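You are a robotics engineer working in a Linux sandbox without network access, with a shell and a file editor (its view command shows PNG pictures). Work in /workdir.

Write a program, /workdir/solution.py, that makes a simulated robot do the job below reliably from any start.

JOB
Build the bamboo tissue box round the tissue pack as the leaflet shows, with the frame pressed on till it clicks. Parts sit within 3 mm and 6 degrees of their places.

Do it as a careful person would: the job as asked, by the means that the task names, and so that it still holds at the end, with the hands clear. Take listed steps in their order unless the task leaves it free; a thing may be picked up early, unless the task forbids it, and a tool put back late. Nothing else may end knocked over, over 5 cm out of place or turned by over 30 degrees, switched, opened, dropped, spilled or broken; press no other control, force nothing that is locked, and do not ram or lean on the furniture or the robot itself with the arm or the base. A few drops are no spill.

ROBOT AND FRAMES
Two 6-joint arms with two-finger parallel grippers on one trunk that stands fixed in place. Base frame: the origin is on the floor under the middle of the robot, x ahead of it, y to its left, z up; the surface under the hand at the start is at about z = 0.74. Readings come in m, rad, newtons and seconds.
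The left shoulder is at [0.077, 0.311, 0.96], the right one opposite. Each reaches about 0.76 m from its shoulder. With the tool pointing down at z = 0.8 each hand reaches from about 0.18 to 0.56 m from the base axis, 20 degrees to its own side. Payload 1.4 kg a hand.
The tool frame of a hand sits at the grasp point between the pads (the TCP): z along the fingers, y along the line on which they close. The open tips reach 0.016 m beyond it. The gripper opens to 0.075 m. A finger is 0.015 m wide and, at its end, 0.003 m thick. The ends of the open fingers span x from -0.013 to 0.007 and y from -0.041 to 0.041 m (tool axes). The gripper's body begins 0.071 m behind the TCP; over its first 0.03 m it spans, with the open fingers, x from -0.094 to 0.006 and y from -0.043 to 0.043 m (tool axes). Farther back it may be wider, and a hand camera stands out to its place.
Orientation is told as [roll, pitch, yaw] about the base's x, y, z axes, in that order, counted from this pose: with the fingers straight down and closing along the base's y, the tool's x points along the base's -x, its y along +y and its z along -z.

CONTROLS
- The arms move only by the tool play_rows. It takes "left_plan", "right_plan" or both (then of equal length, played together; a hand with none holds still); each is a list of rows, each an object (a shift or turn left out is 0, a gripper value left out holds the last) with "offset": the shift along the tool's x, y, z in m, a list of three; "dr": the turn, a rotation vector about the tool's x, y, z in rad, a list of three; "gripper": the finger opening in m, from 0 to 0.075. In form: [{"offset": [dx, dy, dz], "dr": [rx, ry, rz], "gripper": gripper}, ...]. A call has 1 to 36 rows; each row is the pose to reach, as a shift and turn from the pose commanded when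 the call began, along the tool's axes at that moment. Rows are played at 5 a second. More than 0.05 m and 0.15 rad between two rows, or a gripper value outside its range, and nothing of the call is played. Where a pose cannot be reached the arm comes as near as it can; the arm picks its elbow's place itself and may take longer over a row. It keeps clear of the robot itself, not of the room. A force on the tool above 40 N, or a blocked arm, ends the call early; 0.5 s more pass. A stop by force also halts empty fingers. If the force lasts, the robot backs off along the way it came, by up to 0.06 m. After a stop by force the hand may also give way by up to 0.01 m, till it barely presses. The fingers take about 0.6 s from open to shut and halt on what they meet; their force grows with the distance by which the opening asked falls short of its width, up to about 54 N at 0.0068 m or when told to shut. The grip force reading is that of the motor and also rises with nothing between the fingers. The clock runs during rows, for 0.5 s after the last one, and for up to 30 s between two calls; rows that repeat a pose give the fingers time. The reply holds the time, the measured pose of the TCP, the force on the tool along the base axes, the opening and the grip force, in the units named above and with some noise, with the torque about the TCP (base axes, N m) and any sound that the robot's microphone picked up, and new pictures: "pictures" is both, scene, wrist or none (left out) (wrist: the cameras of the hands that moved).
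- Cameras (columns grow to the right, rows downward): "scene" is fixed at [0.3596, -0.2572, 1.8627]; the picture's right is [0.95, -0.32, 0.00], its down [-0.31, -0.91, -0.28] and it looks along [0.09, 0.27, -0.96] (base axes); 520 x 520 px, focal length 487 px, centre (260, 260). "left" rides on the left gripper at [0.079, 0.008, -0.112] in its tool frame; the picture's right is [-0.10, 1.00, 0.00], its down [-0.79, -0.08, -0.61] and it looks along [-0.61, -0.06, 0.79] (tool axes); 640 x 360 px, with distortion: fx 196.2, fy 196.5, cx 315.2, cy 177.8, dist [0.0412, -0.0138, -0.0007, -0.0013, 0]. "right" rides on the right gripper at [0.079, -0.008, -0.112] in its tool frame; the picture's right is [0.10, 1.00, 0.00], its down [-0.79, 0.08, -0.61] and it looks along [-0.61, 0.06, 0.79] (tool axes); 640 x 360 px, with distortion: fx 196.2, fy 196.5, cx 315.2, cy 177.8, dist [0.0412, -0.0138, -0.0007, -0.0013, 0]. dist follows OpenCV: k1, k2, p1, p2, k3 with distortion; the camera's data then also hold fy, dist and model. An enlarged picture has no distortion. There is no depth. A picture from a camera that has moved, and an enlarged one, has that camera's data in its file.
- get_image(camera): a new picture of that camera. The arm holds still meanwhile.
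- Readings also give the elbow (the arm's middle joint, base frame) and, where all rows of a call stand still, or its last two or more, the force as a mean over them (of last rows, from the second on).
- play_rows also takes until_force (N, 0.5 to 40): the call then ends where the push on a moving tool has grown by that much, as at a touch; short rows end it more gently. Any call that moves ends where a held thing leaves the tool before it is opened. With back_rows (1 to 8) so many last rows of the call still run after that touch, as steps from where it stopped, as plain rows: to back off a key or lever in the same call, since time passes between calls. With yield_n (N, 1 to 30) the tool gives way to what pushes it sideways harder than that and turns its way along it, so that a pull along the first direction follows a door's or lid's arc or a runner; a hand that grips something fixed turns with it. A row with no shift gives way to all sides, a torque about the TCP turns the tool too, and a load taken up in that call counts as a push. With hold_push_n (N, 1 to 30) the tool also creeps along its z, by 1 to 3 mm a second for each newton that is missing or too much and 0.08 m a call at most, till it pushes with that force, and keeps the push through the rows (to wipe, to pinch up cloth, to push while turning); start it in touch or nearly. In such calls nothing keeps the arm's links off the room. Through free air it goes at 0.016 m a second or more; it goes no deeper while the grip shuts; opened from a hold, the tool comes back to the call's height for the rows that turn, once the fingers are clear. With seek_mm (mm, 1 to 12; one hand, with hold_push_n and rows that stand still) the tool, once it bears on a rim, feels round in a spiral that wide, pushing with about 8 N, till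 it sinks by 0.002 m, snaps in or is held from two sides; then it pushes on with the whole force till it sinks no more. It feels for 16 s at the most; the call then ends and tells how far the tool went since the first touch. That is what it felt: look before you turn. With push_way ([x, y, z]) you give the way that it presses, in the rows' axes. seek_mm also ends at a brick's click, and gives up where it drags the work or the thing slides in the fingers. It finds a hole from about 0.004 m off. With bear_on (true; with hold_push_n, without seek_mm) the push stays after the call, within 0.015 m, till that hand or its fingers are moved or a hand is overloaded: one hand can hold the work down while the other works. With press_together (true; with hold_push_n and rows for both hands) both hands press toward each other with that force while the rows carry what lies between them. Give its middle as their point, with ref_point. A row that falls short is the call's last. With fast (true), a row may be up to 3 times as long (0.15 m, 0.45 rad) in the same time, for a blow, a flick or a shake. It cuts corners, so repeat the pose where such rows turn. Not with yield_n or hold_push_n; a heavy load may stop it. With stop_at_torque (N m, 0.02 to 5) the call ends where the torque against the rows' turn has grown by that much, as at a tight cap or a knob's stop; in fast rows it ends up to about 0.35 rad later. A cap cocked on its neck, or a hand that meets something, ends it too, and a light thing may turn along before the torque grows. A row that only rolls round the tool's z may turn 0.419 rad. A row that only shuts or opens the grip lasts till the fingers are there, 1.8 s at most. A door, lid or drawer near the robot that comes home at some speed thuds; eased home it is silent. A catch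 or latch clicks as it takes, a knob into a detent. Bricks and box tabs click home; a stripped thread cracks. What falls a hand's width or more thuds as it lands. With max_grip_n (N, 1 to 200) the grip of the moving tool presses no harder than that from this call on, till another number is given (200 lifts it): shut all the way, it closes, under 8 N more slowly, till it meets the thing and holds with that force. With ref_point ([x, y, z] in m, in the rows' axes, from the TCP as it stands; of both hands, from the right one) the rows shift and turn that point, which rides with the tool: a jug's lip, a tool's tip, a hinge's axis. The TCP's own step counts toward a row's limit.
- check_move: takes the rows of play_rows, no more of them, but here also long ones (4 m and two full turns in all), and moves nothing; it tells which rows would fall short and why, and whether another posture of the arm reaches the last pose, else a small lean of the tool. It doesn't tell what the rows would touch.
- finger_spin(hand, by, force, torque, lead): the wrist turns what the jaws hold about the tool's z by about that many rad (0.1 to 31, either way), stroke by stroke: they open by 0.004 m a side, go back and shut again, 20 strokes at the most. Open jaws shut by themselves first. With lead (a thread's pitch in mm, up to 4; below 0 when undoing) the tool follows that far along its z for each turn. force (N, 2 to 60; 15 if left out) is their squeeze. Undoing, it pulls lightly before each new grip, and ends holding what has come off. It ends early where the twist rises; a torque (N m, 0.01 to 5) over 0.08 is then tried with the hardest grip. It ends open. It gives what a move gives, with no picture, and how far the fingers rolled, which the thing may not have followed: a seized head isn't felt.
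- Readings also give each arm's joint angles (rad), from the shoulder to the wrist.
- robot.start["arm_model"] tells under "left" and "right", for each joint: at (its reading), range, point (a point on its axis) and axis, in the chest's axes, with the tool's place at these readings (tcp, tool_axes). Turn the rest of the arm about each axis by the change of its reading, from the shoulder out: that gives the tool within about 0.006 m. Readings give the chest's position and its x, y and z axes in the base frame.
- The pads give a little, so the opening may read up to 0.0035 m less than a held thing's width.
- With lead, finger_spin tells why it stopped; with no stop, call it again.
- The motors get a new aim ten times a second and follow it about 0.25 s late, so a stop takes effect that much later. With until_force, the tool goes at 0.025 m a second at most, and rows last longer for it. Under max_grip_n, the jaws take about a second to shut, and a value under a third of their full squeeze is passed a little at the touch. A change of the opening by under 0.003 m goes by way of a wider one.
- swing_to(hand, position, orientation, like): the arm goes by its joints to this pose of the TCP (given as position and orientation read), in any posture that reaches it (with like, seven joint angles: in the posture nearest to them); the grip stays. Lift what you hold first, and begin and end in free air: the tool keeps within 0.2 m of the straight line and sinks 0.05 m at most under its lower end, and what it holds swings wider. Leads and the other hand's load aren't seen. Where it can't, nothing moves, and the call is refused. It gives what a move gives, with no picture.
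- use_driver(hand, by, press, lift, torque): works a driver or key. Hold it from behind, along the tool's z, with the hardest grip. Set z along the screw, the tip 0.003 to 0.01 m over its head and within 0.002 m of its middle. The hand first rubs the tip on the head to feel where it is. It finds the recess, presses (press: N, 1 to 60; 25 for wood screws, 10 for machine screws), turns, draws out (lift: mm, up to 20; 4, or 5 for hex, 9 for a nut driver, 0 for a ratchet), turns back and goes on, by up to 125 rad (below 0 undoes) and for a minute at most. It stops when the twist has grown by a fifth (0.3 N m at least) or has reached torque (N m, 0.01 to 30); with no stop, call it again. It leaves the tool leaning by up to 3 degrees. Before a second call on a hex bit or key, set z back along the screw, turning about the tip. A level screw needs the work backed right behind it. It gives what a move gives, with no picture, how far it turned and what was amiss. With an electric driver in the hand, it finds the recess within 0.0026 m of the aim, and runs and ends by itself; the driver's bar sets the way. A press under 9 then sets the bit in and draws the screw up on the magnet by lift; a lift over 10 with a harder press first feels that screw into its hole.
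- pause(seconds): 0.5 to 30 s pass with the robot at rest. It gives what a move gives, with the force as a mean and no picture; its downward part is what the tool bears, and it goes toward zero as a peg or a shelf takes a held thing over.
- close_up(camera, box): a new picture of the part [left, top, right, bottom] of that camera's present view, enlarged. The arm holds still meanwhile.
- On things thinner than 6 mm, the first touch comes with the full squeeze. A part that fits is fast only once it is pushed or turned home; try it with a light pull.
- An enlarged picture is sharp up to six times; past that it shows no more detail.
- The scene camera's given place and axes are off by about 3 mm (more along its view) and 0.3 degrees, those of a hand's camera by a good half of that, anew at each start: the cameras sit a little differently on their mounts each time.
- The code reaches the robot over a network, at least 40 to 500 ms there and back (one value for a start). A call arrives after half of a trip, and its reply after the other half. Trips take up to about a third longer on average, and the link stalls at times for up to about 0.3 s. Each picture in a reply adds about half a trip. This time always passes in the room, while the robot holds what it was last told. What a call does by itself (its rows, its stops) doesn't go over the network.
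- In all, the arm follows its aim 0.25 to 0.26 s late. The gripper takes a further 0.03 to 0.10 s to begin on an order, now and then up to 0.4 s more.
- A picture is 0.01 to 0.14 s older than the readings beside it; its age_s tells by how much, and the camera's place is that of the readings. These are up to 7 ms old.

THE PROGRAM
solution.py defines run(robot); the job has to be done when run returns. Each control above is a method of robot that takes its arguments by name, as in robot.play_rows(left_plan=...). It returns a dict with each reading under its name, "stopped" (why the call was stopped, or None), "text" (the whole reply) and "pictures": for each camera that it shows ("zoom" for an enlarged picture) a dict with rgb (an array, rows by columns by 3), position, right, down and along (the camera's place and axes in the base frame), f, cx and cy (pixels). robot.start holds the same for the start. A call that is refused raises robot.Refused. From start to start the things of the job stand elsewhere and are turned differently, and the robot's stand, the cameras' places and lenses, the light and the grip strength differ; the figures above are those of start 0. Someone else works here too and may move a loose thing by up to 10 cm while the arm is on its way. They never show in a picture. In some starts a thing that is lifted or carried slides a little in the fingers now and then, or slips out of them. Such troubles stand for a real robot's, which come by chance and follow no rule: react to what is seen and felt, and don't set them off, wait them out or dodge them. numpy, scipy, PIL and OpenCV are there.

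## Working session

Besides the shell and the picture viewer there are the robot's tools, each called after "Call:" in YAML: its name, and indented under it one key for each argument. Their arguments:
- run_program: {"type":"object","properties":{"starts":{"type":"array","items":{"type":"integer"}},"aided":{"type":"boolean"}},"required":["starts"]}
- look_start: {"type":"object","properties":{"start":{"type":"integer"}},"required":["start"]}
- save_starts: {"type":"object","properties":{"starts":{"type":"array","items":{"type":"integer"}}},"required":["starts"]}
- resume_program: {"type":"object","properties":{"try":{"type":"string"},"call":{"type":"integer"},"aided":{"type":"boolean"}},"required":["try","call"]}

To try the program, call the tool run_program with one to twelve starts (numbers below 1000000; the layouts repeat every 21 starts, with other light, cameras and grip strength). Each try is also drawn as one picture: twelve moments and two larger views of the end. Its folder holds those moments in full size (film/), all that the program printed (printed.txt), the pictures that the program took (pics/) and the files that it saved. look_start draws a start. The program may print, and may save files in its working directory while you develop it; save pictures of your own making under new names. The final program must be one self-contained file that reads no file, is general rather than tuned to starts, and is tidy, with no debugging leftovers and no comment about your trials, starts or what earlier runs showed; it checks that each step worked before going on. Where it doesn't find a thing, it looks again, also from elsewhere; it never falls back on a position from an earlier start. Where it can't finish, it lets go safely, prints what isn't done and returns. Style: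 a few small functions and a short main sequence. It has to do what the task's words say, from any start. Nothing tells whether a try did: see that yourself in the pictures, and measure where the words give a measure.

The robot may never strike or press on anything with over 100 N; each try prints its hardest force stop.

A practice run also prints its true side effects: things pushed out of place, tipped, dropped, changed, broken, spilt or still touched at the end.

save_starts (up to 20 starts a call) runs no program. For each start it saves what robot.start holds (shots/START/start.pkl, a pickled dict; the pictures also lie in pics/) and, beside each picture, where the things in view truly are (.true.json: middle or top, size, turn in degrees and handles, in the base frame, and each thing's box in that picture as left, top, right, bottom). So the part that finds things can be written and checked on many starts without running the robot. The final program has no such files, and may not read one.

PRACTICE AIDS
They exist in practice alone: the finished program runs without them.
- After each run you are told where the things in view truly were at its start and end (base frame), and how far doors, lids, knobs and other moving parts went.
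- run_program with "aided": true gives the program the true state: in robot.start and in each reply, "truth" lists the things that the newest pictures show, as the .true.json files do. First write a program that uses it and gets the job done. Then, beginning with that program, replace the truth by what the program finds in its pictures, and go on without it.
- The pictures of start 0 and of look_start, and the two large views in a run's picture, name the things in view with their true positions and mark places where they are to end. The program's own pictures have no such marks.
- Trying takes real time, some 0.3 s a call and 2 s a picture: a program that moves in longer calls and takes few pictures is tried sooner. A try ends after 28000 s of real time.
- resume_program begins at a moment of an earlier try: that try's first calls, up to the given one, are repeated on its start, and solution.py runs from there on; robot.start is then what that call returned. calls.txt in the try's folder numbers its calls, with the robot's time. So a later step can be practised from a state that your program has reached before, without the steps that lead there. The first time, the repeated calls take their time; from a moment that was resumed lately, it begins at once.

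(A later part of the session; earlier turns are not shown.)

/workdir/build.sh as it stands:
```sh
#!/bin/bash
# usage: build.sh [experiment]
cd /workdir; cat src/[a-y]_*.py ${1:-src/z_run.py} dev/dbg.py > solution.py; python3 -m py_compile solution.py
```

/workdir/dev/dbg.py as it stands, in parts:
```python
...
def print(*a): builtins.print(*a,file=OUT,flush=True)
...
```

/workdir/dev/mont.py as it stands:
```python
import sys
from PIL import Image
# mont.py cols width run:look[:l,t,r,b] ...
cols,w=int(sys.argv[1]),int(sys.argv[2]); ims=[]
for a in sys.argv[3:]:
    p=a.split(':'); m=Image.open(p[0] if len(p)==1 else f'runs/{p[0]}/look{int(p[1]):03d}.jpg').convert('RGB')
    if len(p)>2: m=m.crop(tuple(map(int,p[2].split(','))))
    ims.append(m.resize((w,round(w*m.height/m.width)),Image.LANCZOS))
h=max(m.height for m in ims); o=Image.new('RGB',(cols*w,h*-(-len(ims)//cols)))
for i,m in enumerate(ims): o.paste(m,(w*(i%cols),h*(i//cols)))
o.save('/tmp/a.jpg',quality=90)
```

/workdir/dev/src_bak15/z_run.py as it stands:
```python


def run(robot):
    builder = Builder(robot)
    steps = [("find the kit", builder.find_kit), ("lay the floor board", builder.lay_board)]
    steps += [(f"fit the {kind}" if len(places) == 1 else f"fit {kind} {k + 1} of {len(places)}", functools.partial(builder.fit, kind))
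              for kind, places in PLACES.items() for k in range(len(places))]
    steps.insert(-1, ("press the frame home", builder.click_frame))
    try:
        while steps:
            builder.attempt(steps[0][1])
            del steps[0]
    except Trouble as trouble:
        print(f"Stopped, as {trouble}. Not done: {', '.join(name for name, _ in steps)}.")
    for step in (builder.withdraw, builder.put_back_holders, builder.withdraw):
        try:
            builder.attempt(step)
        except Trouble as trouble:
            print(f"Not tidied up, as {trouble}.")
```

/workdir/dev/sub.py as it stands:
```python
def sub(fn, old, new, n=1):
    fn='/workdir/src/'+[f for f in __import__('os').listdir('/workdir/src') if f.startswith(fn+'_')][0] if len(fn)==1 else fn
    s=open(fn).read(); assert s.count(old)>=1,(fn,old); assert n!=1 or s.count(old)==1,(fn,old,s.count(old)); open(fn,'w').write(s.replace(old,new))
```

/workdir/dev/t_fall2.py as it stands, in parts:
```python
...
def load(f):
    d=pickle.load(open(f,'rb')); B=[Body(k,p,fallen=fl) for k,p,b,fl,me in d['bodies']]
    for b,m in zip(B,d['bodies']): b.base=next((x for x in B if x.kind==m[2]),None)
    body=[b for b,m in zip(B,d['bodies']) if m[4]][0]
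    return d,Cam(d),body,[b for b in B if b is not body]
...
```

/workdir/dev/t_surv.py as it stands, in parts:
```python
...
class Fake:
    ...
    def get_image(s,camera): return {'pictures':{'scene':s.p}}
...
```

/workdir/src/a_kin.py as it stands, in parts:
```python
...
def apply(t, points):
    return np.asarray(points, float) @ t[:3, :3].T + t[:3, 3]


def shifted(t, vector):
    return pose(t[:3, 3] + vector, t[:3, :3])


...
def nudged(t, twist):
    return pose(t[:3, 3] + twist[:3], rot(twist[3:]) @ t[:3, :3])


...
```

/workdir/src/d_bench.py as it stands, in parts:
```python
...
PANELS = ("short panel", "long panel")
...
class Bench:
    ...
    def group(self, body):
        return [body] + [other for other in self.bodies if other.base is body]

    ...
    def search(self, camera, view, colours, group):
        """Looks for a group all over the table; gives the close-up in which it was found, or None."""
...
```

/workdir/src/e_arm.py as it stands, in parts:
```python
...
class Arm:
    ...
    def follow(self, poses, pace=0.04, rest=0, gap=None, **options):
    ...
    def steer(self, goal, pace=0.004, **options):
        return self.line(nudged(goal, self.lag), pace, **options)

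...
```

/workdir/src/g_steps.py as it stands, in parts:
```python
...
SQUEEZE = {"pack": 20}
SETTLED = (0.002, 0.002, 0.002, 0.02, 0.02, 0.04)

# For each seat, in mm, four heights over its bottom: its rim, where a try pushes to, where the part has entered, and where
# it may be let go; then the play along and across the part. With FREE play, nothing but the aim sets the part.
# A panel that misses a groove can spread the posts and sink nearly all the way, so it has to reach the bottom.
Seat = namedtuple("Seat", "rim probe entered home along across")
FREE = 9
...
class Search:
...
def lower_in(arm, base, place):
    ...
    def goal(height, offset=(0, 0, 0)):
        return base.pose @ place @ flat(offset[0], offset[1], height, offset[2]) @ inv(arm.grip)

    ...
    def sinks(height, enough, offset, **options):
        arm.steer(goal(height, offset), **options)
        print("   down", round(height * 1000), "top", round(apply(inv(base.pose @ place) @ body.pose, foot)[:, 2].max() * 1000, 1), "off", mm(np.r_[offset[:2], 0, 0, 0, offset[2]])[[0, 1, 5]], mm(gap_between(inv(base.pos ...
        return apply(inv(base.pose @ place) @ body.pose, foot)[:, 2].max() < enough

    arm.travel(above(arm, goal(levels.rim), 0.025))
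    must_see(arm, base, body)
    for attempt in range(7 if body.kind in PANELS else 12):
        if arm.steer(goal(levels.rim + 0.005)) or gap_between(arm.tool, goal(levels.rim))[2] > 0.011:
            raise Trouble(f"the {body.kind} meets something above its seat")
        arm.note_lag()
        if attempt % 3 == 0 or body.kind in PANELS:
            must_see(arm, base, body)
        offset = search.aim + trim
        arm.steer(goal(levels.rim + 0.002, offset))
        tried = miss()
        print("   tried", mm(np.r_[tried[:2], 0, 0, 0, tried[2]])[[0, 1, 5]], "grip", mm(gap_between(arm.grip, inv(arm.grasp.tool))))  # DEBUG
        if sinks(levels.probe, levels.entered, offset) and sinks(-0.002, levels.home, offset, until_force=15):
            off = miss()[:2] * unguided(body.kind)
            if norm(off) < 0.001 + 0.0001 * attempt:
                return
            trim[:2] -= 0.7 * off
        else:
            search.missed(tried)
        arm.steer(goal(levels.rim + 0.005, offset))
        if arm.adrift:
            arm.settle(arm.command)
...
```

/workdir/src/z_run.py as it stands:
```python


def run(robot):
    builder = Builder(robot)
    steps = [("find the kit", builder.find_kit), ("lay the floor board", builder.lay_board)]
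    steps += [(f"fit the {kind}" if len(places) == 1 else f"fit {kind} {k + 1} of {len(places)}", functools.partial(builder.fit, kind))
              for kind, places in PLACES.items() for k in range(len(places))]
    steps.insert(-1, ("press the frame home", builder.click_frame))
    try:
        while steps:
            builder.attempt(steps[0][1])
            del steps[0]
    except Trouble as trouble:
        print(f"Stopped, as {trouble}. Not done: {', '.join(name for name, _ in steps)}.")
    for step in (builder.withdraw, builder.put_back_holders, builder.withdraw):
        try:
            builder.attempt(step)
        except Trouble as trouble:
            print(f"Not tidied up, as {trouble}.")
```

```bash
cd /workdir && for s in 346 333 352; do echo == $s; grep "TRUTH\|INJECT\|SEATED p[la]" runs/045_start$s/out.txt | sed 's/post\[[^]]*\]y[-0-9]*t/P/g; s/stand.*//' | grep -o "INJECT.*\|SEATED.*\|board[^y]*\|pack[^y]*\|plate[^y]*\|P[0-9]*" | tr '\n' ' ' | sed 's/INJECT/\n INJ/g'; echo; done; python3 dev/mont.py 3 600 045_start355:58 045_start355:59 045_start355:60 045_start355:61 045_start355:62 045_start355:63; sed -n '/===== short/,/SEATED/p' runs/045_start346/out.txt | sed -n '/INJECT/,/SEATED/p' | head -32 | cut -c1-220
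```

```text
== 346
SEATED pack True [-0.5 -0.5  0.2 -0.4 -0.2  0.1] SEATED plate True [-0.5  0.4 -0.2 -0.3 -0.1 -0.3] 
 INJ [ 3.94 -1.7   0.  ] board[308   3 751] P0 P0 P0 P0 pack[310   5 781] plate[312   7 811] 
 INJ [-2.67 -1.75  0.  ] board[308   3 751] P0 P0 P0 P0 pack[310   5 781] plate[312   7 811] 
 INJ [-2.62 -2.    0.  ] board[308   3 751] P0 P0 P0 P0 pack[310   5 781] plate[312   7 811] 
 INJ [-3.1   1.04  0.  ] board[308   3 751] P0 P0 P0 P0 pack[310   5 781] plate[312   7 811] 
== 333
board[459 103 751] P0 P0 P0 P0 pack[683 307 765] plate[609 494 745] board[405 126 751] P0 P0 P0 P0 pack[683 307 765] plate[609 494 745] board[362  64 751] P0 P0 P0 P0 pack[683 307 765] plate[609 494 745] SEATED pack True [-0.3 -0.3  0.1  0.1 -0.1 -0.2] SEATED plate True [-0.7  0.3 -0.1 -0.1  0.   0. ] 
 INJ [ 2.57 -1.48  0.  ] board[302   3 751] P0 P0 P0 P0 pack[304   3 781] plate[305   5 811] 
 INJ [-3.79 -1.68  0.  ] board[302   3 751] P0 P0 P0 P0 pack[304   3 781] plate[305   5 811] 
 INJ [-2.28 -1.9   0.  ] board[302   3 751] P0 P0 P0 P0 pack[304   4 781] plate[305   6 811] 
 INJ [ 2.63 -1.66  0.  ] board[303   3 751] P0 P0 P0 P0 pack[304   4 781] plate[305   6 811] 
== 352
board[302   1 751] P0 P0 P0 P0 pack[452 126 765] plate[711 362 745] board[302   1 751] P0 P0 P0 P0 pack[426 114 765] plate[711 362 745] SEATED pack True [ 1.   0.2 -0.1 -0.6 -0.5  0.2] board[302   1 751] P0 P0 P0 P1 pack[301   0 781] plate[711 362 745] SEATED plate True [-1.2  0.6  0.3  0.3  0.9 -0.1] 
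 INJ [-3.29 -1.82  0.  ] board[302   1 751] P0 P0 P0 P0 pack[302   1 781] plate[304   2 811] 
 INJ [2.88 1.78 0.  ] board[302   1 751] P0 P0 P0 P0 pack[302   1 781] plate[303   2 811] 
 INJ [ 2.87 -1.97  0.  ] board[302   1 751] P0 P0 P0 P0 pack[302   1 781] plate[304   2 811] 
 INJ [ 2.41 -1.5   0.  ] board[302   1 751] P0 P0 P0 P0 pack[302   1 781] plate[303   2 811] 
INJECT [ 3.94 -1.7   0.  ]
    #257 t536.7 play_ r n36  [0.2568, -0.0429, 0.9342] F [1.2, 1.1, 0.9] gap 0.0029 51.1 
   wide short panel 0.92 0.91 -1.2 [ 1.9 -0.  -2.2  0.   1.3 -0.1]
  look058 r tool [-0.  -1.4  0.4 -0.1 -0.5 -0.2] | board 0.88/150 [-0.1 -0.2  0.   0.  -0.   0.5] | short panel 0.92/43 [ 0.5 -0.4  0.3 -0.   0.  -0. ] || inhand true [-3.6  6.  39. ] est [ 1.   0.1 39.2] tilt 1
    #260 t542.1 play_ r n5  [0.2588, -0.0414, 0.9153] F [0.3, 0.0, 0.8] gap 0.0029 51.2 
   wide short panel 0.95 0.94 0.4 [-0.6  0.1 -0.6 -0.  -0.  -0. ]
  look059 r tool [-0.1 -0.3 -0.5  0.3 -0.1  0.2] | board 0.85/157 [ 0.2 -0.2 -0.  -0.   0.  -0. ] | short panel 0.95/44 [ 0.6 -0.4  0.3 -0.  -0.1  0. ] || inhand true [-2.9  5.6 38.6] est [ 0.9  0.1 39.2] tilt 0
    #263 t546.9 play_ r n2  [0.2595, -0.0391, 0.9112] F [-1.2, -2.3, -0.2] gap 0.0029 51.3 
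   tried [ 3.4 -1.   0.3] grip [ 0.9  0.1 -0.4 -0.  -0.1 -0. ]
    #264 t548.2 play_ r n2  [0.2593, -0.0372, 0.9054] F [0.7, 0.2, 0.8] gap 0.0029 51.6 
   down 70 top 69.9 off [ 3.9 -1.7  0. ] [ 5.7 -2.2 69.4  0.1 -0.6  0.3] [0.7 0.2 0.8]
    #265 t552.9 play_ r n18 {'until_force': 15} [0.2599, -0.0386, 0.8421] F [0.8, -0.1, 1.8] gap 0.0029 51.2 ["stopped in row 18 (right hand): the force on the tool changed by as much as was asked; the commanded pose now
   down -2 top 6.4 off [ 3.9 -1.7  0. ] [ 3.1 -1.1  6.3  0.1 -0.2  0.5] [ 0.8 -0.1  1.8]
    #266 t557.8 play_ r n19  [0.2603, -0.0391, 0.9154] F [-0.2, 0.2, -1.4] gap 0.0029 51.1 
    #267 t558.9 swing r n0  [0.2645, -0.0387, 0.9161] F [0.4, 0.4, -0.1] gap 0.0029 51.0 
    #268 t560.3 play_ r n2  [0.2652, -0.0429, 0.9146] F [0.4, 2.2, 1.1] gap 0.0029 51.5 
   wide short panel 0.91 0.91 1.8 [-0.8  0.1 -0.4 -0.  -0.2  0. ]
  look060 r tool [-0.9  0.1  0.2 -0.1 -0.   0.1] | board 0.94/148 [ 0.1  0.3  0.  -0.   0.  -0.3] | short panel 0.91/43 [ 0.7 -0.6  0.2 -0.1 -0.1 -0. ] || inhand true [-3.5  6.5 38.9] est [ 0.9  0.1 39.2] tilt 0
    #271 t565.0 play_ r n2  [0.2623, -0.0408, 0.9129] F [2.4, 0.9, 0.4] gap 0.0029 51.0 
   tried [ 0.5 -0.7  0.2] grip [ 0.7  0.1 -0.4 -0.  -0.2  0. ]
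    #272 t566.4 play_ r n2  [0.2617, -0.0412, 0.9065] F [0.1, -0.7, 1.0] gap 0.0029 50.9 
   down 70 top 70.8 off [ 0.5 -0.4 -0.2] [ 0.6 -0.4 70.7 -0.2 -0.  -0.1] [ 0.1 -0.7  1. ]
    #273 t571.0 play_ r n18 {'until_force': 15} [0.261, -0.0404, 0.8352] F [-0.2, -0.3, 3.0] gap 0.0029 51.0 
   down -2 top -0.4 off [ 0.5 -0.4 -0.2] [ 0.9  0.2 -0.4 -0.2 -0.   0.1] [-0.2 -0.3  3. ]
TRUTH board[308   3 751]y-1350t0 post[298 -77 792]y-1360t0 post[388  13 792]y-450t0 post[319  83 792]y450t0 post[228  -7 792]y1360t0 short panel[263 -42 793]y1350t0 short panel[494 -95 783]y-900t0 long panel[536 -95 783]
    #275 t573.0 play_ r n1  [0.2609, -0.0405, 0.8346] F [-0.6, -1.7, -0.3] gap 0.016 0.1 
    #276 t574.8 play_ r n4  [0.2602, -0.042, 0.8642] F [0.9, 0.4, -1.7] gap 0.016 0.1 
  look061 r tool [ 0.9  0.2 -0.1 -0.1  0.1 -0.2] | board 0.78/129 [-0.1  0.   0.   0.  -0.   0.1] | short panel 0.95/35 [ 0.2  0.8 -0.1 -0.1 -0.2 -0.3]
SEATED short panel True [ 0.8  0.4 -0.1 -0.2 -0.1 -0.4]
INJECT [-2.67 -1.75  0.  ]
    #292 t612.5 play_ r n34  [0.3509, 0.0489, 0.9375] F [2.8, 3.2, 1.6] gap 0.003 50.7 
   wide short panel 0.95 0.95 0.1 [-0.3  0.  -0.4 -0.  -0.1  0.1]
```

View /tmp/a.jpg

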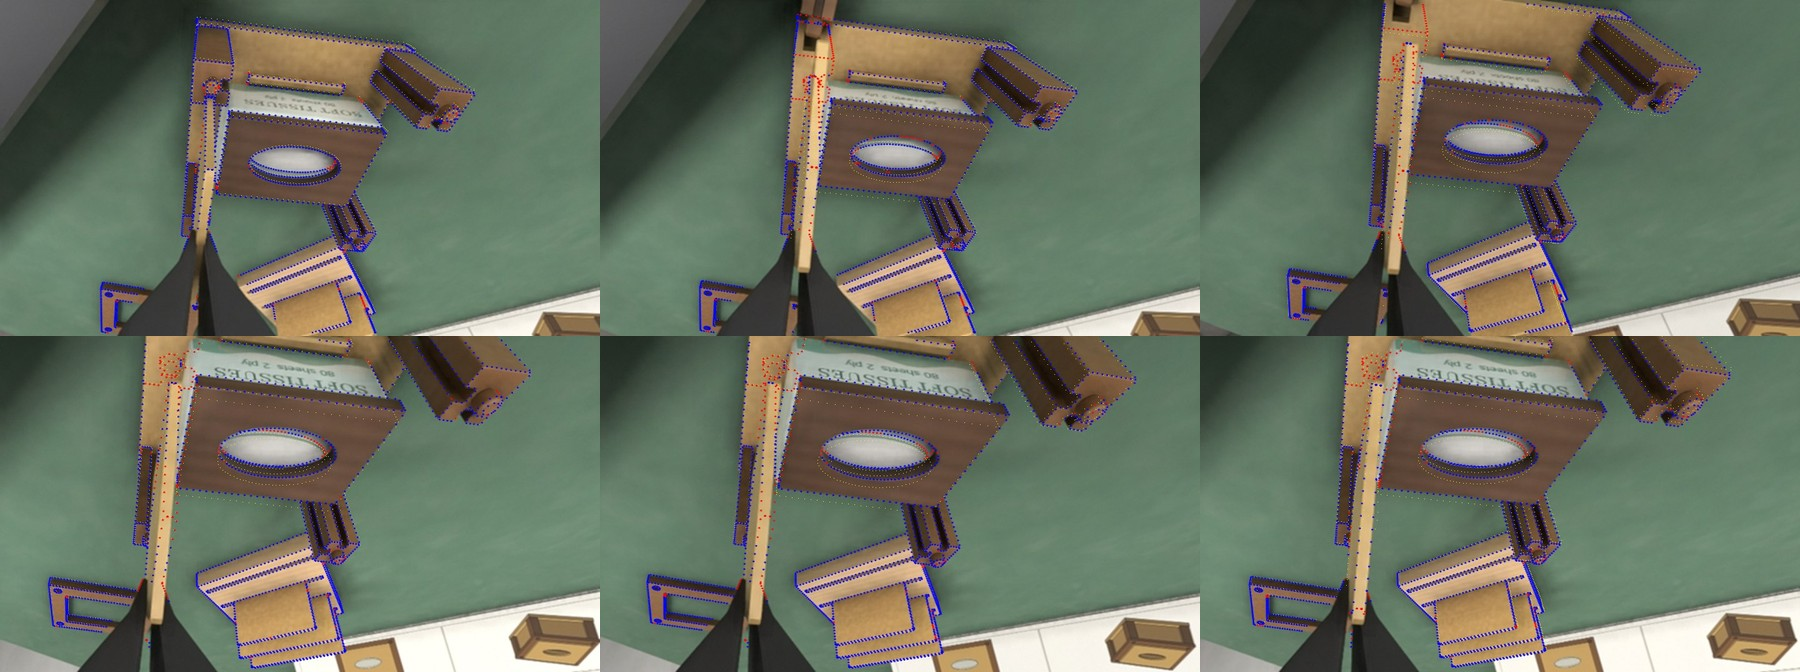

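```bash
cd /workdir && export OMP_NUM_THREADS=1 && python3 - <<'E'
import glob,re,numpy as np
rows=[]
for f in sorted(glob.glob('runs/0[3-4]*/out.txt')):
    L=open(f).read().split('\n')
    for i,l in enumerate(L):
        if l.startswith('   down 70'):
            top=float(re.search(r'top (\S+)',l).group(1))
            F=eval(re.search(r'F (\[.*?\])',L[i-1]).group(1))
            m=re.search(r'F (\[.*?\])',L[i-3]); F0=eval(m.group(1)) if m else [0,0,0]
            nxt=float(re.search(r'top (\S+)',L[i+2]).group(1)) if L[i+2].startswith('   down -2') else None
            rows.append((f[5:-8],top,F[2],F0[2],nxt))
ok=[r for r in rows if r[4] is not None and r[4]<3.5]
print(len(ok),'top',np.percentile([r[1] for r in ok],[0,50,90,95,99,100]),'F',np.percentile([r[2] for r in ok],[0,50,90,95,99,100]))
for r in sorted(ok,key=lambda r:-r[1])[:12]: print('ok',r)
for r in sorted(ok,key=lambda r:-r[2])[:8]: print('okF',r)
for r in rows:
    if r not in ok and r[1]<74.5: print('bad',r)
E
python3 - <<'E'
import glob,pickle,numpy as np
for run in ['045_start346','045_start333','045_start352','045_start355']:
    print(run,end=': ')
    for f in sorted(glob.glob(f'/workdir/runs/{run}/look*.pkl')):
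        d=pickle.load(open(f,'rb')); B={k:(p,b) for k,p,h,b in d['bodies']}
        if 'board' in B and 'pack' in B and B['pack'][1]=='board':
            o=lambda k:(np.linalg.inv(B['board'][0])@B[k][0])[:2,3].__mul__(1000).round(1).tolist() if k in B and B[k][1]=='board' else ''
            print(f[-7:-4],d['hand'][0],o('pack'),o('plate'),end='; ')
    print()
E
```

```text
284 top [66.7   69.9   71.    71.385 72.117 72.3  ] F [-1.4    0.4    1.2    1.3    1.617  3.2  ]
ok ('031_start147', 72.3, 0.6, -0.6, 0.9)
ok ('033_start144', 72.2, 3.2, -0.2, -0.4)
ok ('045_start352', 72.2, 0.5, 0.4, 0.7)
ok ('030_start130', 72.1, 0.8, 0.3, 0.9)
ok ('032_start153', 71.9, 0.1, 0.4, 2.0)
ok ('032_start142', 71.7, 0.5, 0.4, 0.4)
ok ('032_start148', 71.7, 0.6, 1.5, -0.1)
ok ('033_start164', 71.7, 0.3, -0.2, 0.1)
ok ('030_start118', 71.5, 0.5, 0.7, 0.7)
ok ('031_start152', 71.5, -0.3, 0.0, 1.3)
ok ('030_start116', 71.4, 1.0, 0.2, 0.9)
ok ('031_start120', 71.4, 0.6, -0.3, 0.2)
okF ('033_start144', 72.2, 3.2, -0.2, -0.4)
okF ('033_start144', 71.1, 2.1, 0.3, 0.6)
okF ('032_start138', 70.2, 1.7, 0.9, 0.1)
okF ('045_start348', 70.4, 1.6, -0.1, -0.0)
okF ('031_start112', 68.6, 1.5, -0.1, -0.6)
okF ('033_start164', 70.5, 1.5, -1.7, 0.3)
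okF ('038_start322', 70.3, 1.5, 0.1, 0.5)
okF ('040_start343', 70.5, 1.5, 0.8, 0.6)
bad ('030_start112', 70.2, 3.1, 0.0, 13.0)
bad ('030_start112', 70.6, 0.7, 0.3, 12.0)
bad ('030_start112', 70.6, 0.4, -0.4, 12.0)
bad ('030_start117', 74.4, 12.5, 0.4, None)
bad ('030_start117', 74.4, 12.2, 0.2, None)
bad ('030_start117', 74.1, 9.5, 0.0, None)
bad ('030_start117', 74.4, 11.3, -1.3, None)
bad ('030_start117', 74.4, 12.6, 0.0, None)
bad ('030_start130', 73.1, 0.9, -1.1, None)
bad ('031_start147', 74.1, 6.4, 0.4, None)
bad ('032_start133', 74.1, 13.7, 0.6, None)
bad ('032_start153', 74.3, 11.1, -0.7, None)
bad ('032_start153', 73.2, 9.1, 0.2, None)
bad ('032_start153', 74.2, 6.8, -0.6, None)
bad ('032_start153', 74.0, 5.0, -0.4, None)
bad ('032_start153', 74.0, 4.7, -0.3, None)
bad ('032_start153', 73.6, 9.4, 0.0, None)
bad ('032_start153', 74.0, 6.4, -0.4, None)
bad ('032_start153', 74.1, 9.1, -1.2, None)
bad ('032_start153', 73.2, 2.9, -0.9, None)
bad ('032_start153', 73.8, 7.4, 0.0, None)
bad ('032_start153', 73.6, 3.6, 0.0, None)
bad ('033_start144', 73.5, 9.3, -0.5, None)
bad ('033_start164', 70.5, 5.1, 6.5, 27.5)
bad ('033_start164', 69.6, 1.1, -1.4, 22.6)
bad ('038_start315', 73.0, 0.5, 0.8, None)
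bad ('038_start315', 74.3, 7.9, -0.5, None)
bad ('038_start315', 74.0, 6.3, -1.0, None)
bad ('040_start324', 73.3, 5.3, 0.7, None)
bad ('045_start333', 70.3, 0.9, 0.5, 7.2)
bad ('045_start345', 74.3, 12.5, 0.5, None)
bad ('045_start346', 69.9, 0.8, -0.2, 6.4)
bad ('045_start346', 74.0, 10.3, -0.4, None)
bad ('045_start346', 73.7, 8.2, 0.7, None)
bad ('045_start348', 71.0, 0.7, -0.4, 7.8)
bad ('045_start349', 74.4, 10.4, 0.5, None)
bad ('045_start349', 72.6, 6.3, 0.1, None)
bad ('045_start351', 69.3, -0.6, -0.7, 5.8)
bad ('045_start351', 74.3, 8.4, -1.4, None)
bad ('045_start351', 72.4, 8.1, 0.9, 19.4)
bad ('045_start351', 72.3, 2.8, -0.3, 33.9)
bad ('045_start351', 69.9, 0.6, 0.1, 32.3)
bad ('045_start351', 69.8, 0.4, 0.6, 68.1)
bad ('045_start351', 68.8, 1.0, 1.8, 67.5)
bad ('045_start351', 69.6, 0.4, 0.6, 67.1)
bad ('045_start351', 70.4, 1.8, -0.9, 70.4)
bad ('045_start351', 71.0, 1.6, 1.0, 71.2)
bad ('045_start351', 71.3, 2.4, 1.2, 71.2)
bad ('045_start351', 71.6, 2.1, 1.9, 71.5)
bad ('045_start352', 72.7, 0.0, 0.3, None)
bad ('045_start353', 73.3, 12.4, 1.1, None)
bad ('045_start353', 73.8, 8.3, -0.3, None)
bad ('045_start353', 74.3, 5.3, 1.6, None)
bad ('045_start353', 73.9, 9.3, 0.1, None)
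bad ('045_start353', 70.7, -1.0, -1.2, 5.8)
bad ('045_start354', 73.2, 13.1, 0.2, None)
bad ('045_start354', 74.1, 12.4, 2.9, None)
bad ('045_start355', 72.2, 11.4, 3.1, 6.4)
bad ('045_start355', 70.5, -0.1, 0.3, 14.3)
bad ('045_start355', 70.9, 1.4, -0.1, 13.2)
bad ('045_start355', 70.0, 0.5, -0.2, 13.2)
bad ('045_start355', 70.5, 1.7, 0.0, 12.9)
045_start346: 024 l [-0.5, -0.5] ; 028 l [-0.5, -0.3] ; 029 l [-0.3, -0.2] ; 030 l [-0.3, -0.1] ; 031 l [0.0, 0.0] ; 034 l [-0.3, -0.4] ; 035 l [-0.3, -0.3] ; 036 l [-0.2, -0.2] ; 037 l [-0.0, 0.0] ; 040 l [-0.4, -0.8] ; 041 l [0.3, -1.0] ; 042 l [-0.4, -0.8] ; 043 l [0.3, -0.6] ; 044 l [0.5, 0.5] ; 045 l [0.4, 0.6] ; 046 l [0.2, -0.2] ; 047 l [0.2, -0.4] ; 048 l [-0.7, 0.6] ; 052 l [0.5, -0.6] ; 053 l [0.3, -0.3] ; 054 l [-0.3, -0.3] [-0.5, 0.4]; 055 r [0.3, -0.2] [-0.2, 2.1]; 056 r [0.0, 0.0] [-0.3, 2.0]; 057 r [-0.3, 0.7] [-0.7, 2.1]; 058 r [-0.5, -0.1] [-0.0, -0.3]; 059 r [-0.8, -0.1] [-0.3, -0.5]; 060 r [2.1, 0.5] [5.3, 0.2]; 061 r [2.3, 0.6] [5.6, 0.6]; 062 r [1.9, 4.5] [5.0, 2.2]; 063 r [-0.3, 0.1] [0.0, 2.6]; 064 r [1.7, -0.5] [0.1, 2.7]; 065 r [2.1, 0.5] [5.2, 0.5]; 066 r [2.3, 0.5] [5.3, 0.4]; 067 r [2.2, 0.5] [5.2, 0.4]; 068 r [2.0, 0.3] [4.9, 0.2]; 069 r [0.0, -0.0] [0.0, -0.0]; 072 r [2.3, -1.4] [5.5, 0.5]; 073 r [2.4, -1.3] [5.5, 0.5]; 074 r [2.4, -1.1] [5.6, 1.0]; 075 r [2.5, -0.9] [5.9, 1.0]; 076 r [1.4, -2.1] [4.6, -0.5]; 077 r [0.0, -0.0] [-0.0, 0.0]; 078 r [0.0, -0.0] [0.0, -0.0]; 079 r [0.0, 0.0] [1.2, 1.0]; 080 r [0.0, 0.0] [0.0, 0.0]; 081 r [0.0, -0.0] [-0.0, 0.6]; 082 r [0.5, 0.6] [4.1, 0.8]; 083 r [0.8, 0.4] [4.7, 0.6]; 084 r [1.1, 0.3] [-0.4, 0.5]; 085 r [0.0, -0.0] [0.0, 0.0]; 087 r [0.0, -0.0] [0.0, -0.0]; 088 r [0.4, -0.1] [5.2, 0.4]; 089 r [1.0, 0.4] [4.8, 0.5]; 090 r [1.2, -0.8] [5.7, -0.7]; 091 l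 [0.0, -0.0] [0.0, -0.0]; 094 l [0.5, 0.1] [0.0, 0.1]; 095 l [0.2, 0.4] [0.8, -0.4]; 096 l [0.8, 0.5] [1.3, -0.0]; 097 r [0.0, -0.0] [0.0, -0.0]; 098 r [0.0, -0.0] [0.0, -0.0]; 099 r [0.0, -0.0] [0.0, -0.0]; 
045_start333: 029 l [-0.3, -0.3] ; 033 l [-0.4, -0.1] ; 034 l [-0.4, 0.0] ; 035 l [-0.3, 0.1] ; 039 l [-0.1, 0.1] ; 040 l [-0.0, 0.2] ; 041 l [-0.1, 0.1] ; 045 l [-0.1, -0.5] ; 046 l [0.4, -0.5] ; 047 l [-0.1, -0.6] ; 048 l [0.7, 0.0] ; 049 l [0.0, -0.0] ; 050 l [-0.4, -0.0] ; 051 l [0.4, -0.1] ; 052 l [0.4, 0.0] ; 053 l [-0.3, 0.7] ; 057 l [0.4, -0.3] ; 058 l [0.5, -0.3] ; 059 l [-0.4, -0.4] [-0.7, 0.3]; 060 r [-0.2, 0.2] [-0.2, 2.3]; 061 r [-0.3, 0.9] [-0.2, 2.0]; 062 r [-0.2, 0.8] [-0.5, 2.1]; 063 r [-0.7, 0.2] [-0.1, -0.7]; 064 r [-0.9, 0.1] [-0.2, -0.6]; 065 r [0.9, 0.3] [3.2, -0.7]; 066 r [1.1, 0.2] [3.6, -0.3]; 067 r [1.1, 0.4] [3.1, 2.3]; 068 r [1.1, -0.2] [-0.0, 2.1]; 069 r [1.2, 0.4] [-0.0, 2.2]; 070 r [2.3, 0.3] [3.0, -0.7]; 071 r [2.3, 0.2] [3.1, -0.7]; 072 r [1.9, 0.5] [3.5, -0.1]; 073 r [1.2, 0.4] [3.2, 2.3]; 074 r [0.5, -0.1] [-0.0, 3.0]; 075 r [0.3, 0.0] [2.9, 2.9]; 076 r [-0.0, -1.3] [3.5, 0.3]; 077 r [-0.1, -1.3] [3.6, 0.9]; 078 r [0.3, -1.1] [3.7, 0.8]; 079 r [-0.1, -0.2] [2.2, 2.0]; 080 r [0.0, -0.0] [0.0, -0.0]; 081 r [0.0, -0.0] [0.0, 0.0]; 082 r [0.0, -0.0] [2.8, 0.8]; 083 r [0.0, -0.0] [0.0, -0.0]; 084 r [0.0, -0.0] [-0.1, 0.4]; 085 r [0.1, 0.2] [2.6, 0.1]; 086 r [0.2, 0.2] [3.0, 0.1]; 087 r [0.2, 0.3] [3.1, 0.1]; 091 r [0.5, -1.5] [2.8, 0.8]; 092 r [0.0, -1.5] [2.6, 0.4]; 093 r [0.1, -1.7] [2.6, -0.1]; 097 l [0.0, -0.0] [0.0, -0.0]; 098 l [0.0, -0.0] [0.0, -0.0]; 099 l [0.0, -0.0] [0.0, -0.0]; 100 l [0.0, -0.0] [0.0, -0.0]; 101 l [0.0, -0.0] [0.0, -0.0]; 102 l [0.2, 0.2] [2.4, 0.1]; 103 l [0.2, 0.6] [1.8, -0.2]; 104 l [0.1, 0.4] [2.3, -0.1];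 105 r [0.0, -0.0] [0.0, 0.0]; 106 r [0.0, -0.0] [0.0, -0.0]; 107 r [0.0, -0.0] [0.0, -0.0]; 
045_start352: 026 l [1.0, 0.2] ; 027 l [-0.0, 0.0] ; 028 l [-0.0, 0.0] ; 029 l [0.0, 0.0] ; 033 l [0.8, 0.6] ; 034 l [0.9, 0.6] ; 035 l [0.8, 0.6] ; 042 l [0.8, 0.8] ; 043 l [0.8, 0.6] ; 044 l [1.5, 0.1] ; 048 l [1.1, 0.1] ; 049 l [1.2, 0.1] ; 050 l [1.1, -0.0] ; 054 l [0.8, 0.1] ; 055 l [0.8, 0.5] ; 056 l [0.9, 0.5] ; 057 l [1.2, -0.1] ; 063 l [0.5, 0.2] ; 066 l [1.2, 0.1] ; 067 l [1.0, 0.6] ; 068 l [0.6, 0.1] [-1.2, 0.6]; 069 r [0.3, 0.3] [-1.7, -1.2]; 070 r [0.7, -0.4] [0.4, -1.3]; 071 r [0.9, -0.9] [-1.1, -1.3]; 072 r [0.4, 1.3] [-1.5, 0.1]; 073 r [0.3, 1.0] [-1.4, -0.0]; 074 r [0.2, 0.9] [-1.6, -0.2]; 075 r [0.1, 0.9] [-1.7, -0.4]; 076 r [0.7, 0.8] [-1.0, -0.1]; 077 r [1.1, -4.3] [-1.5, -1.2]; 078 r [1.3, -0.2] [0.0, -1.3]; 079 r [1.4, -0.6] [-1.7, -1.4]; 080 r [1.3, 1.1] [-1.5, 0.4]; 081 r [1.4, 1.3] [-1.7, 0.5]; 082 r [1.6, 1.4] [-1.6, 0.5]; 083 r [1.3, 1.3] [-1.7, 0.4]; 084 r [1.3, 1.0] [-1.9, -0.0]; 085 r [0.1, 0.1] [-1.4, -1.4]; 086 r [1.2, -0.1] [-1.3, -0.3]; 087 r [1.3, -0.1] [-1.1, -1.1]; 088 r [1.7, 1.1] [-0.9, 0.3]; 089 r [1.5, 1.0] [-1.1, 0.4]; 090 r [1.2, 1.2] [-1.1, 0.7]; 091 r [0.0, 0.5] [-1.6, -1.1]; 092 r [-0.0, 0.0] [-0.0, 0.0]; 093 r [-0.0, 0.0] [-0.0, 0.0]; 094 r [-0.0, 0.0] [-1.3, -0.5]; 095 r [-0.0, 0.0] [-0.0, 0.0]; 096 r [-0.0, 0.0] [0.1, 0.0]; 097 r [0.9, -0.8] [-1.3, 0.3]; 098 r [1.0, -0.5] [-1.3, 0.6]; 099 r [1.1, -0.4] [-1.5, 0.8]; 100 r [-0.0, 0.0] [-0.0, 0.0]; 103 r [0.6, -0.3] [-1.3, 1.0]; 104 r [0.3, -0.2] [-1.6, 1.1]; 105 r [0.5, -1.0] [-2.0, 0.1]; 109 l [-0.0, 0.0] [-0.0, 0.0]; 110 l [-0.0, 0.0] [-0.0, 0.0]; 111 l [-0.0, 0.0] [-0.0, 0.0]; 114 l [0.6, 1.1] [-1.5, -0.5]; 115 l [0.3, -0.5] [-1.3, -2.0]; 116 l [-0.1, -0.1] [-2.3, 0.1]; 117 r [-0.0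, 0.0] [-0.0, 0.0]; 118 r [-0.0, 0.0] [-0.0, 0.0]; 119 r [-0.0, 0.0] [-0.0, 0.0]; 
045_start355: 023 l [0.4, -0.0] ; 027 l [0.3, 0.2] ; 028 l [0.4, 0.4] ; 029 l [0.5, 0.4] ; 033 l [0.6, 0.5] ; 034 l [0.7, 0.5] ; 035 l [0.7, 0.6] ; 039 l [0.8, -0.2] ; 040 l [0.7, -0.2] ; 041 l [0.7, -0.2] ; 042 l [-0.0, 0.0] ; 043 l [-0.0, 0.0] ; 044 l [0.0, -0.0] ; 045 l [1.3, 0.1] ; 046 l [1.0, -0.3] ; 047 l [0.6, 0.5] ; 048 l [0.0, -0.0] ; 051 l [0.4, -0.7] ; 052 l [0.4, 0.2] ; 053 l [0.2, 0.3] [0.6, 0.1]; 054 r [0.1, -0.2] [0.2, 1.8]; 055 r [0.1, 0.2] [-0.3, 1.7]; 056 r [0.3, 0.6] [0.2, 1.8]; 057 r [0.1, 0.8] [-0.1, -0.1]; 058 r [0.1, 0.7] [-0.1, -0.2]; 059 r [2.3, -1.1] [0.0, 5.4]; 060 r [-0.7, 1.5] [0.1, 5.3]; 061 r [0.0, 1.4] [0.2, 5.3]; 062 r [0.1, 1.3] [0.3, 5.3]; 063 r [-0.4, 1.4] [0.3, 5.3]; 064 r [0.0, 0.0] [-0.0, 0.0]; 065 r [-0.0, 0.0] [-0.0, 0.0]; 066 r [-0.0, 0.0] [-0.0, 0.0]; 
```

```bash
cd /workdir && python3 - <<'E'
exec(open('dev/sub.py').read())
sub('g','''# A panel that misses a groove can spread the posts and sink nearly all the way, so it has to reach the bottom.
''','')
sub('g','''        return apply(inv(base.pose @ place) @ body.pose, foot)[:, 2].max() < enough

''','''        return apply(inv(base.pose @ place) @ body.pose, foot)[:, 2].max() < enough

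    def runs_freely(offset, unloaded):
        """A panel must not bear on a post's top. It is then rocked, so that an end that has pushed a post aside finds the groove."""
        if body.kind in PANELS and base.kind == "board":
            if arm.force[2] > unloaded + 4.5:
                return False
            arm.follow([nudged(goal(levels.rim - depth, offset + Y * aside), arm.lag) for depth, aside in ROCKING], pace=0.0015)
        return True

''')
sub('g','''        offset = search.aim + trim
''','''        offset, unloaded = search.aim + trim, arm.force[2]
''')
sub('g','''        if sinks(levels.probe, levels.entered, offset) and sinks(-0.002, levels.home, offset, until_force=15):
''','''        entered = sinks(levels.probe, levels.entered, offset) and runs_freely(offset, unloaded)
        if entered and sinks(-0.002, levels.home, offset, until_force=15):
''')
sub('g','''SETTLED = (0.002, 0.002, 0.002, 0.02, 0.02, 0.04)
''','''SETTLED = (0.002, 0.002, 0.002, 0.02, 0.02, 0.04)
ROCKING = ((0.009, 0), (0.012, 0.003), (0.018, -0.003), (0.021, 0))
''')
E
cat > dev/e21.py <<'E'

_Search=Search; INJ=[False]
class Search(_Search):
    def __init__(self, kind, seat):
        super().__init__(kind, seat)
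        if INJ[0]:
            r=np.random.default_rng(int(time.time()*1000)%100000)
            self.aim=np.array([r.choice([-1,1])*r.uniform(0.0025,0.004), r.choice([-1,1])*r.uniform(0.0012,0.0022), 0])
            print("INJECT", self.aim*1000)
_lower=lower_in; DONE=set()
def lower_in(arm, base, place):
    if arm.load.kind in PANELS and base.kind=="board" and id(arm.load) not in DONE:
        DONE.add(id(arm.load))
        for k in range(3):
            if k: arm.steer(shifted(arm.tool, Z*0.085))
            INJ[0]=True
            try: _lower(arm, base, place)
            finally: INJ[0]=False
        arm.robot.get_image(camera=arm.hand)
    else: _lower(arm, base, place)
E
cat src/z_run.py >> dev/e21.py; ./build.sh dev/e21.py && sed -n 1,60p src/a_kin.py | grep -n "def between" -A8
```

```text
(no output)
```

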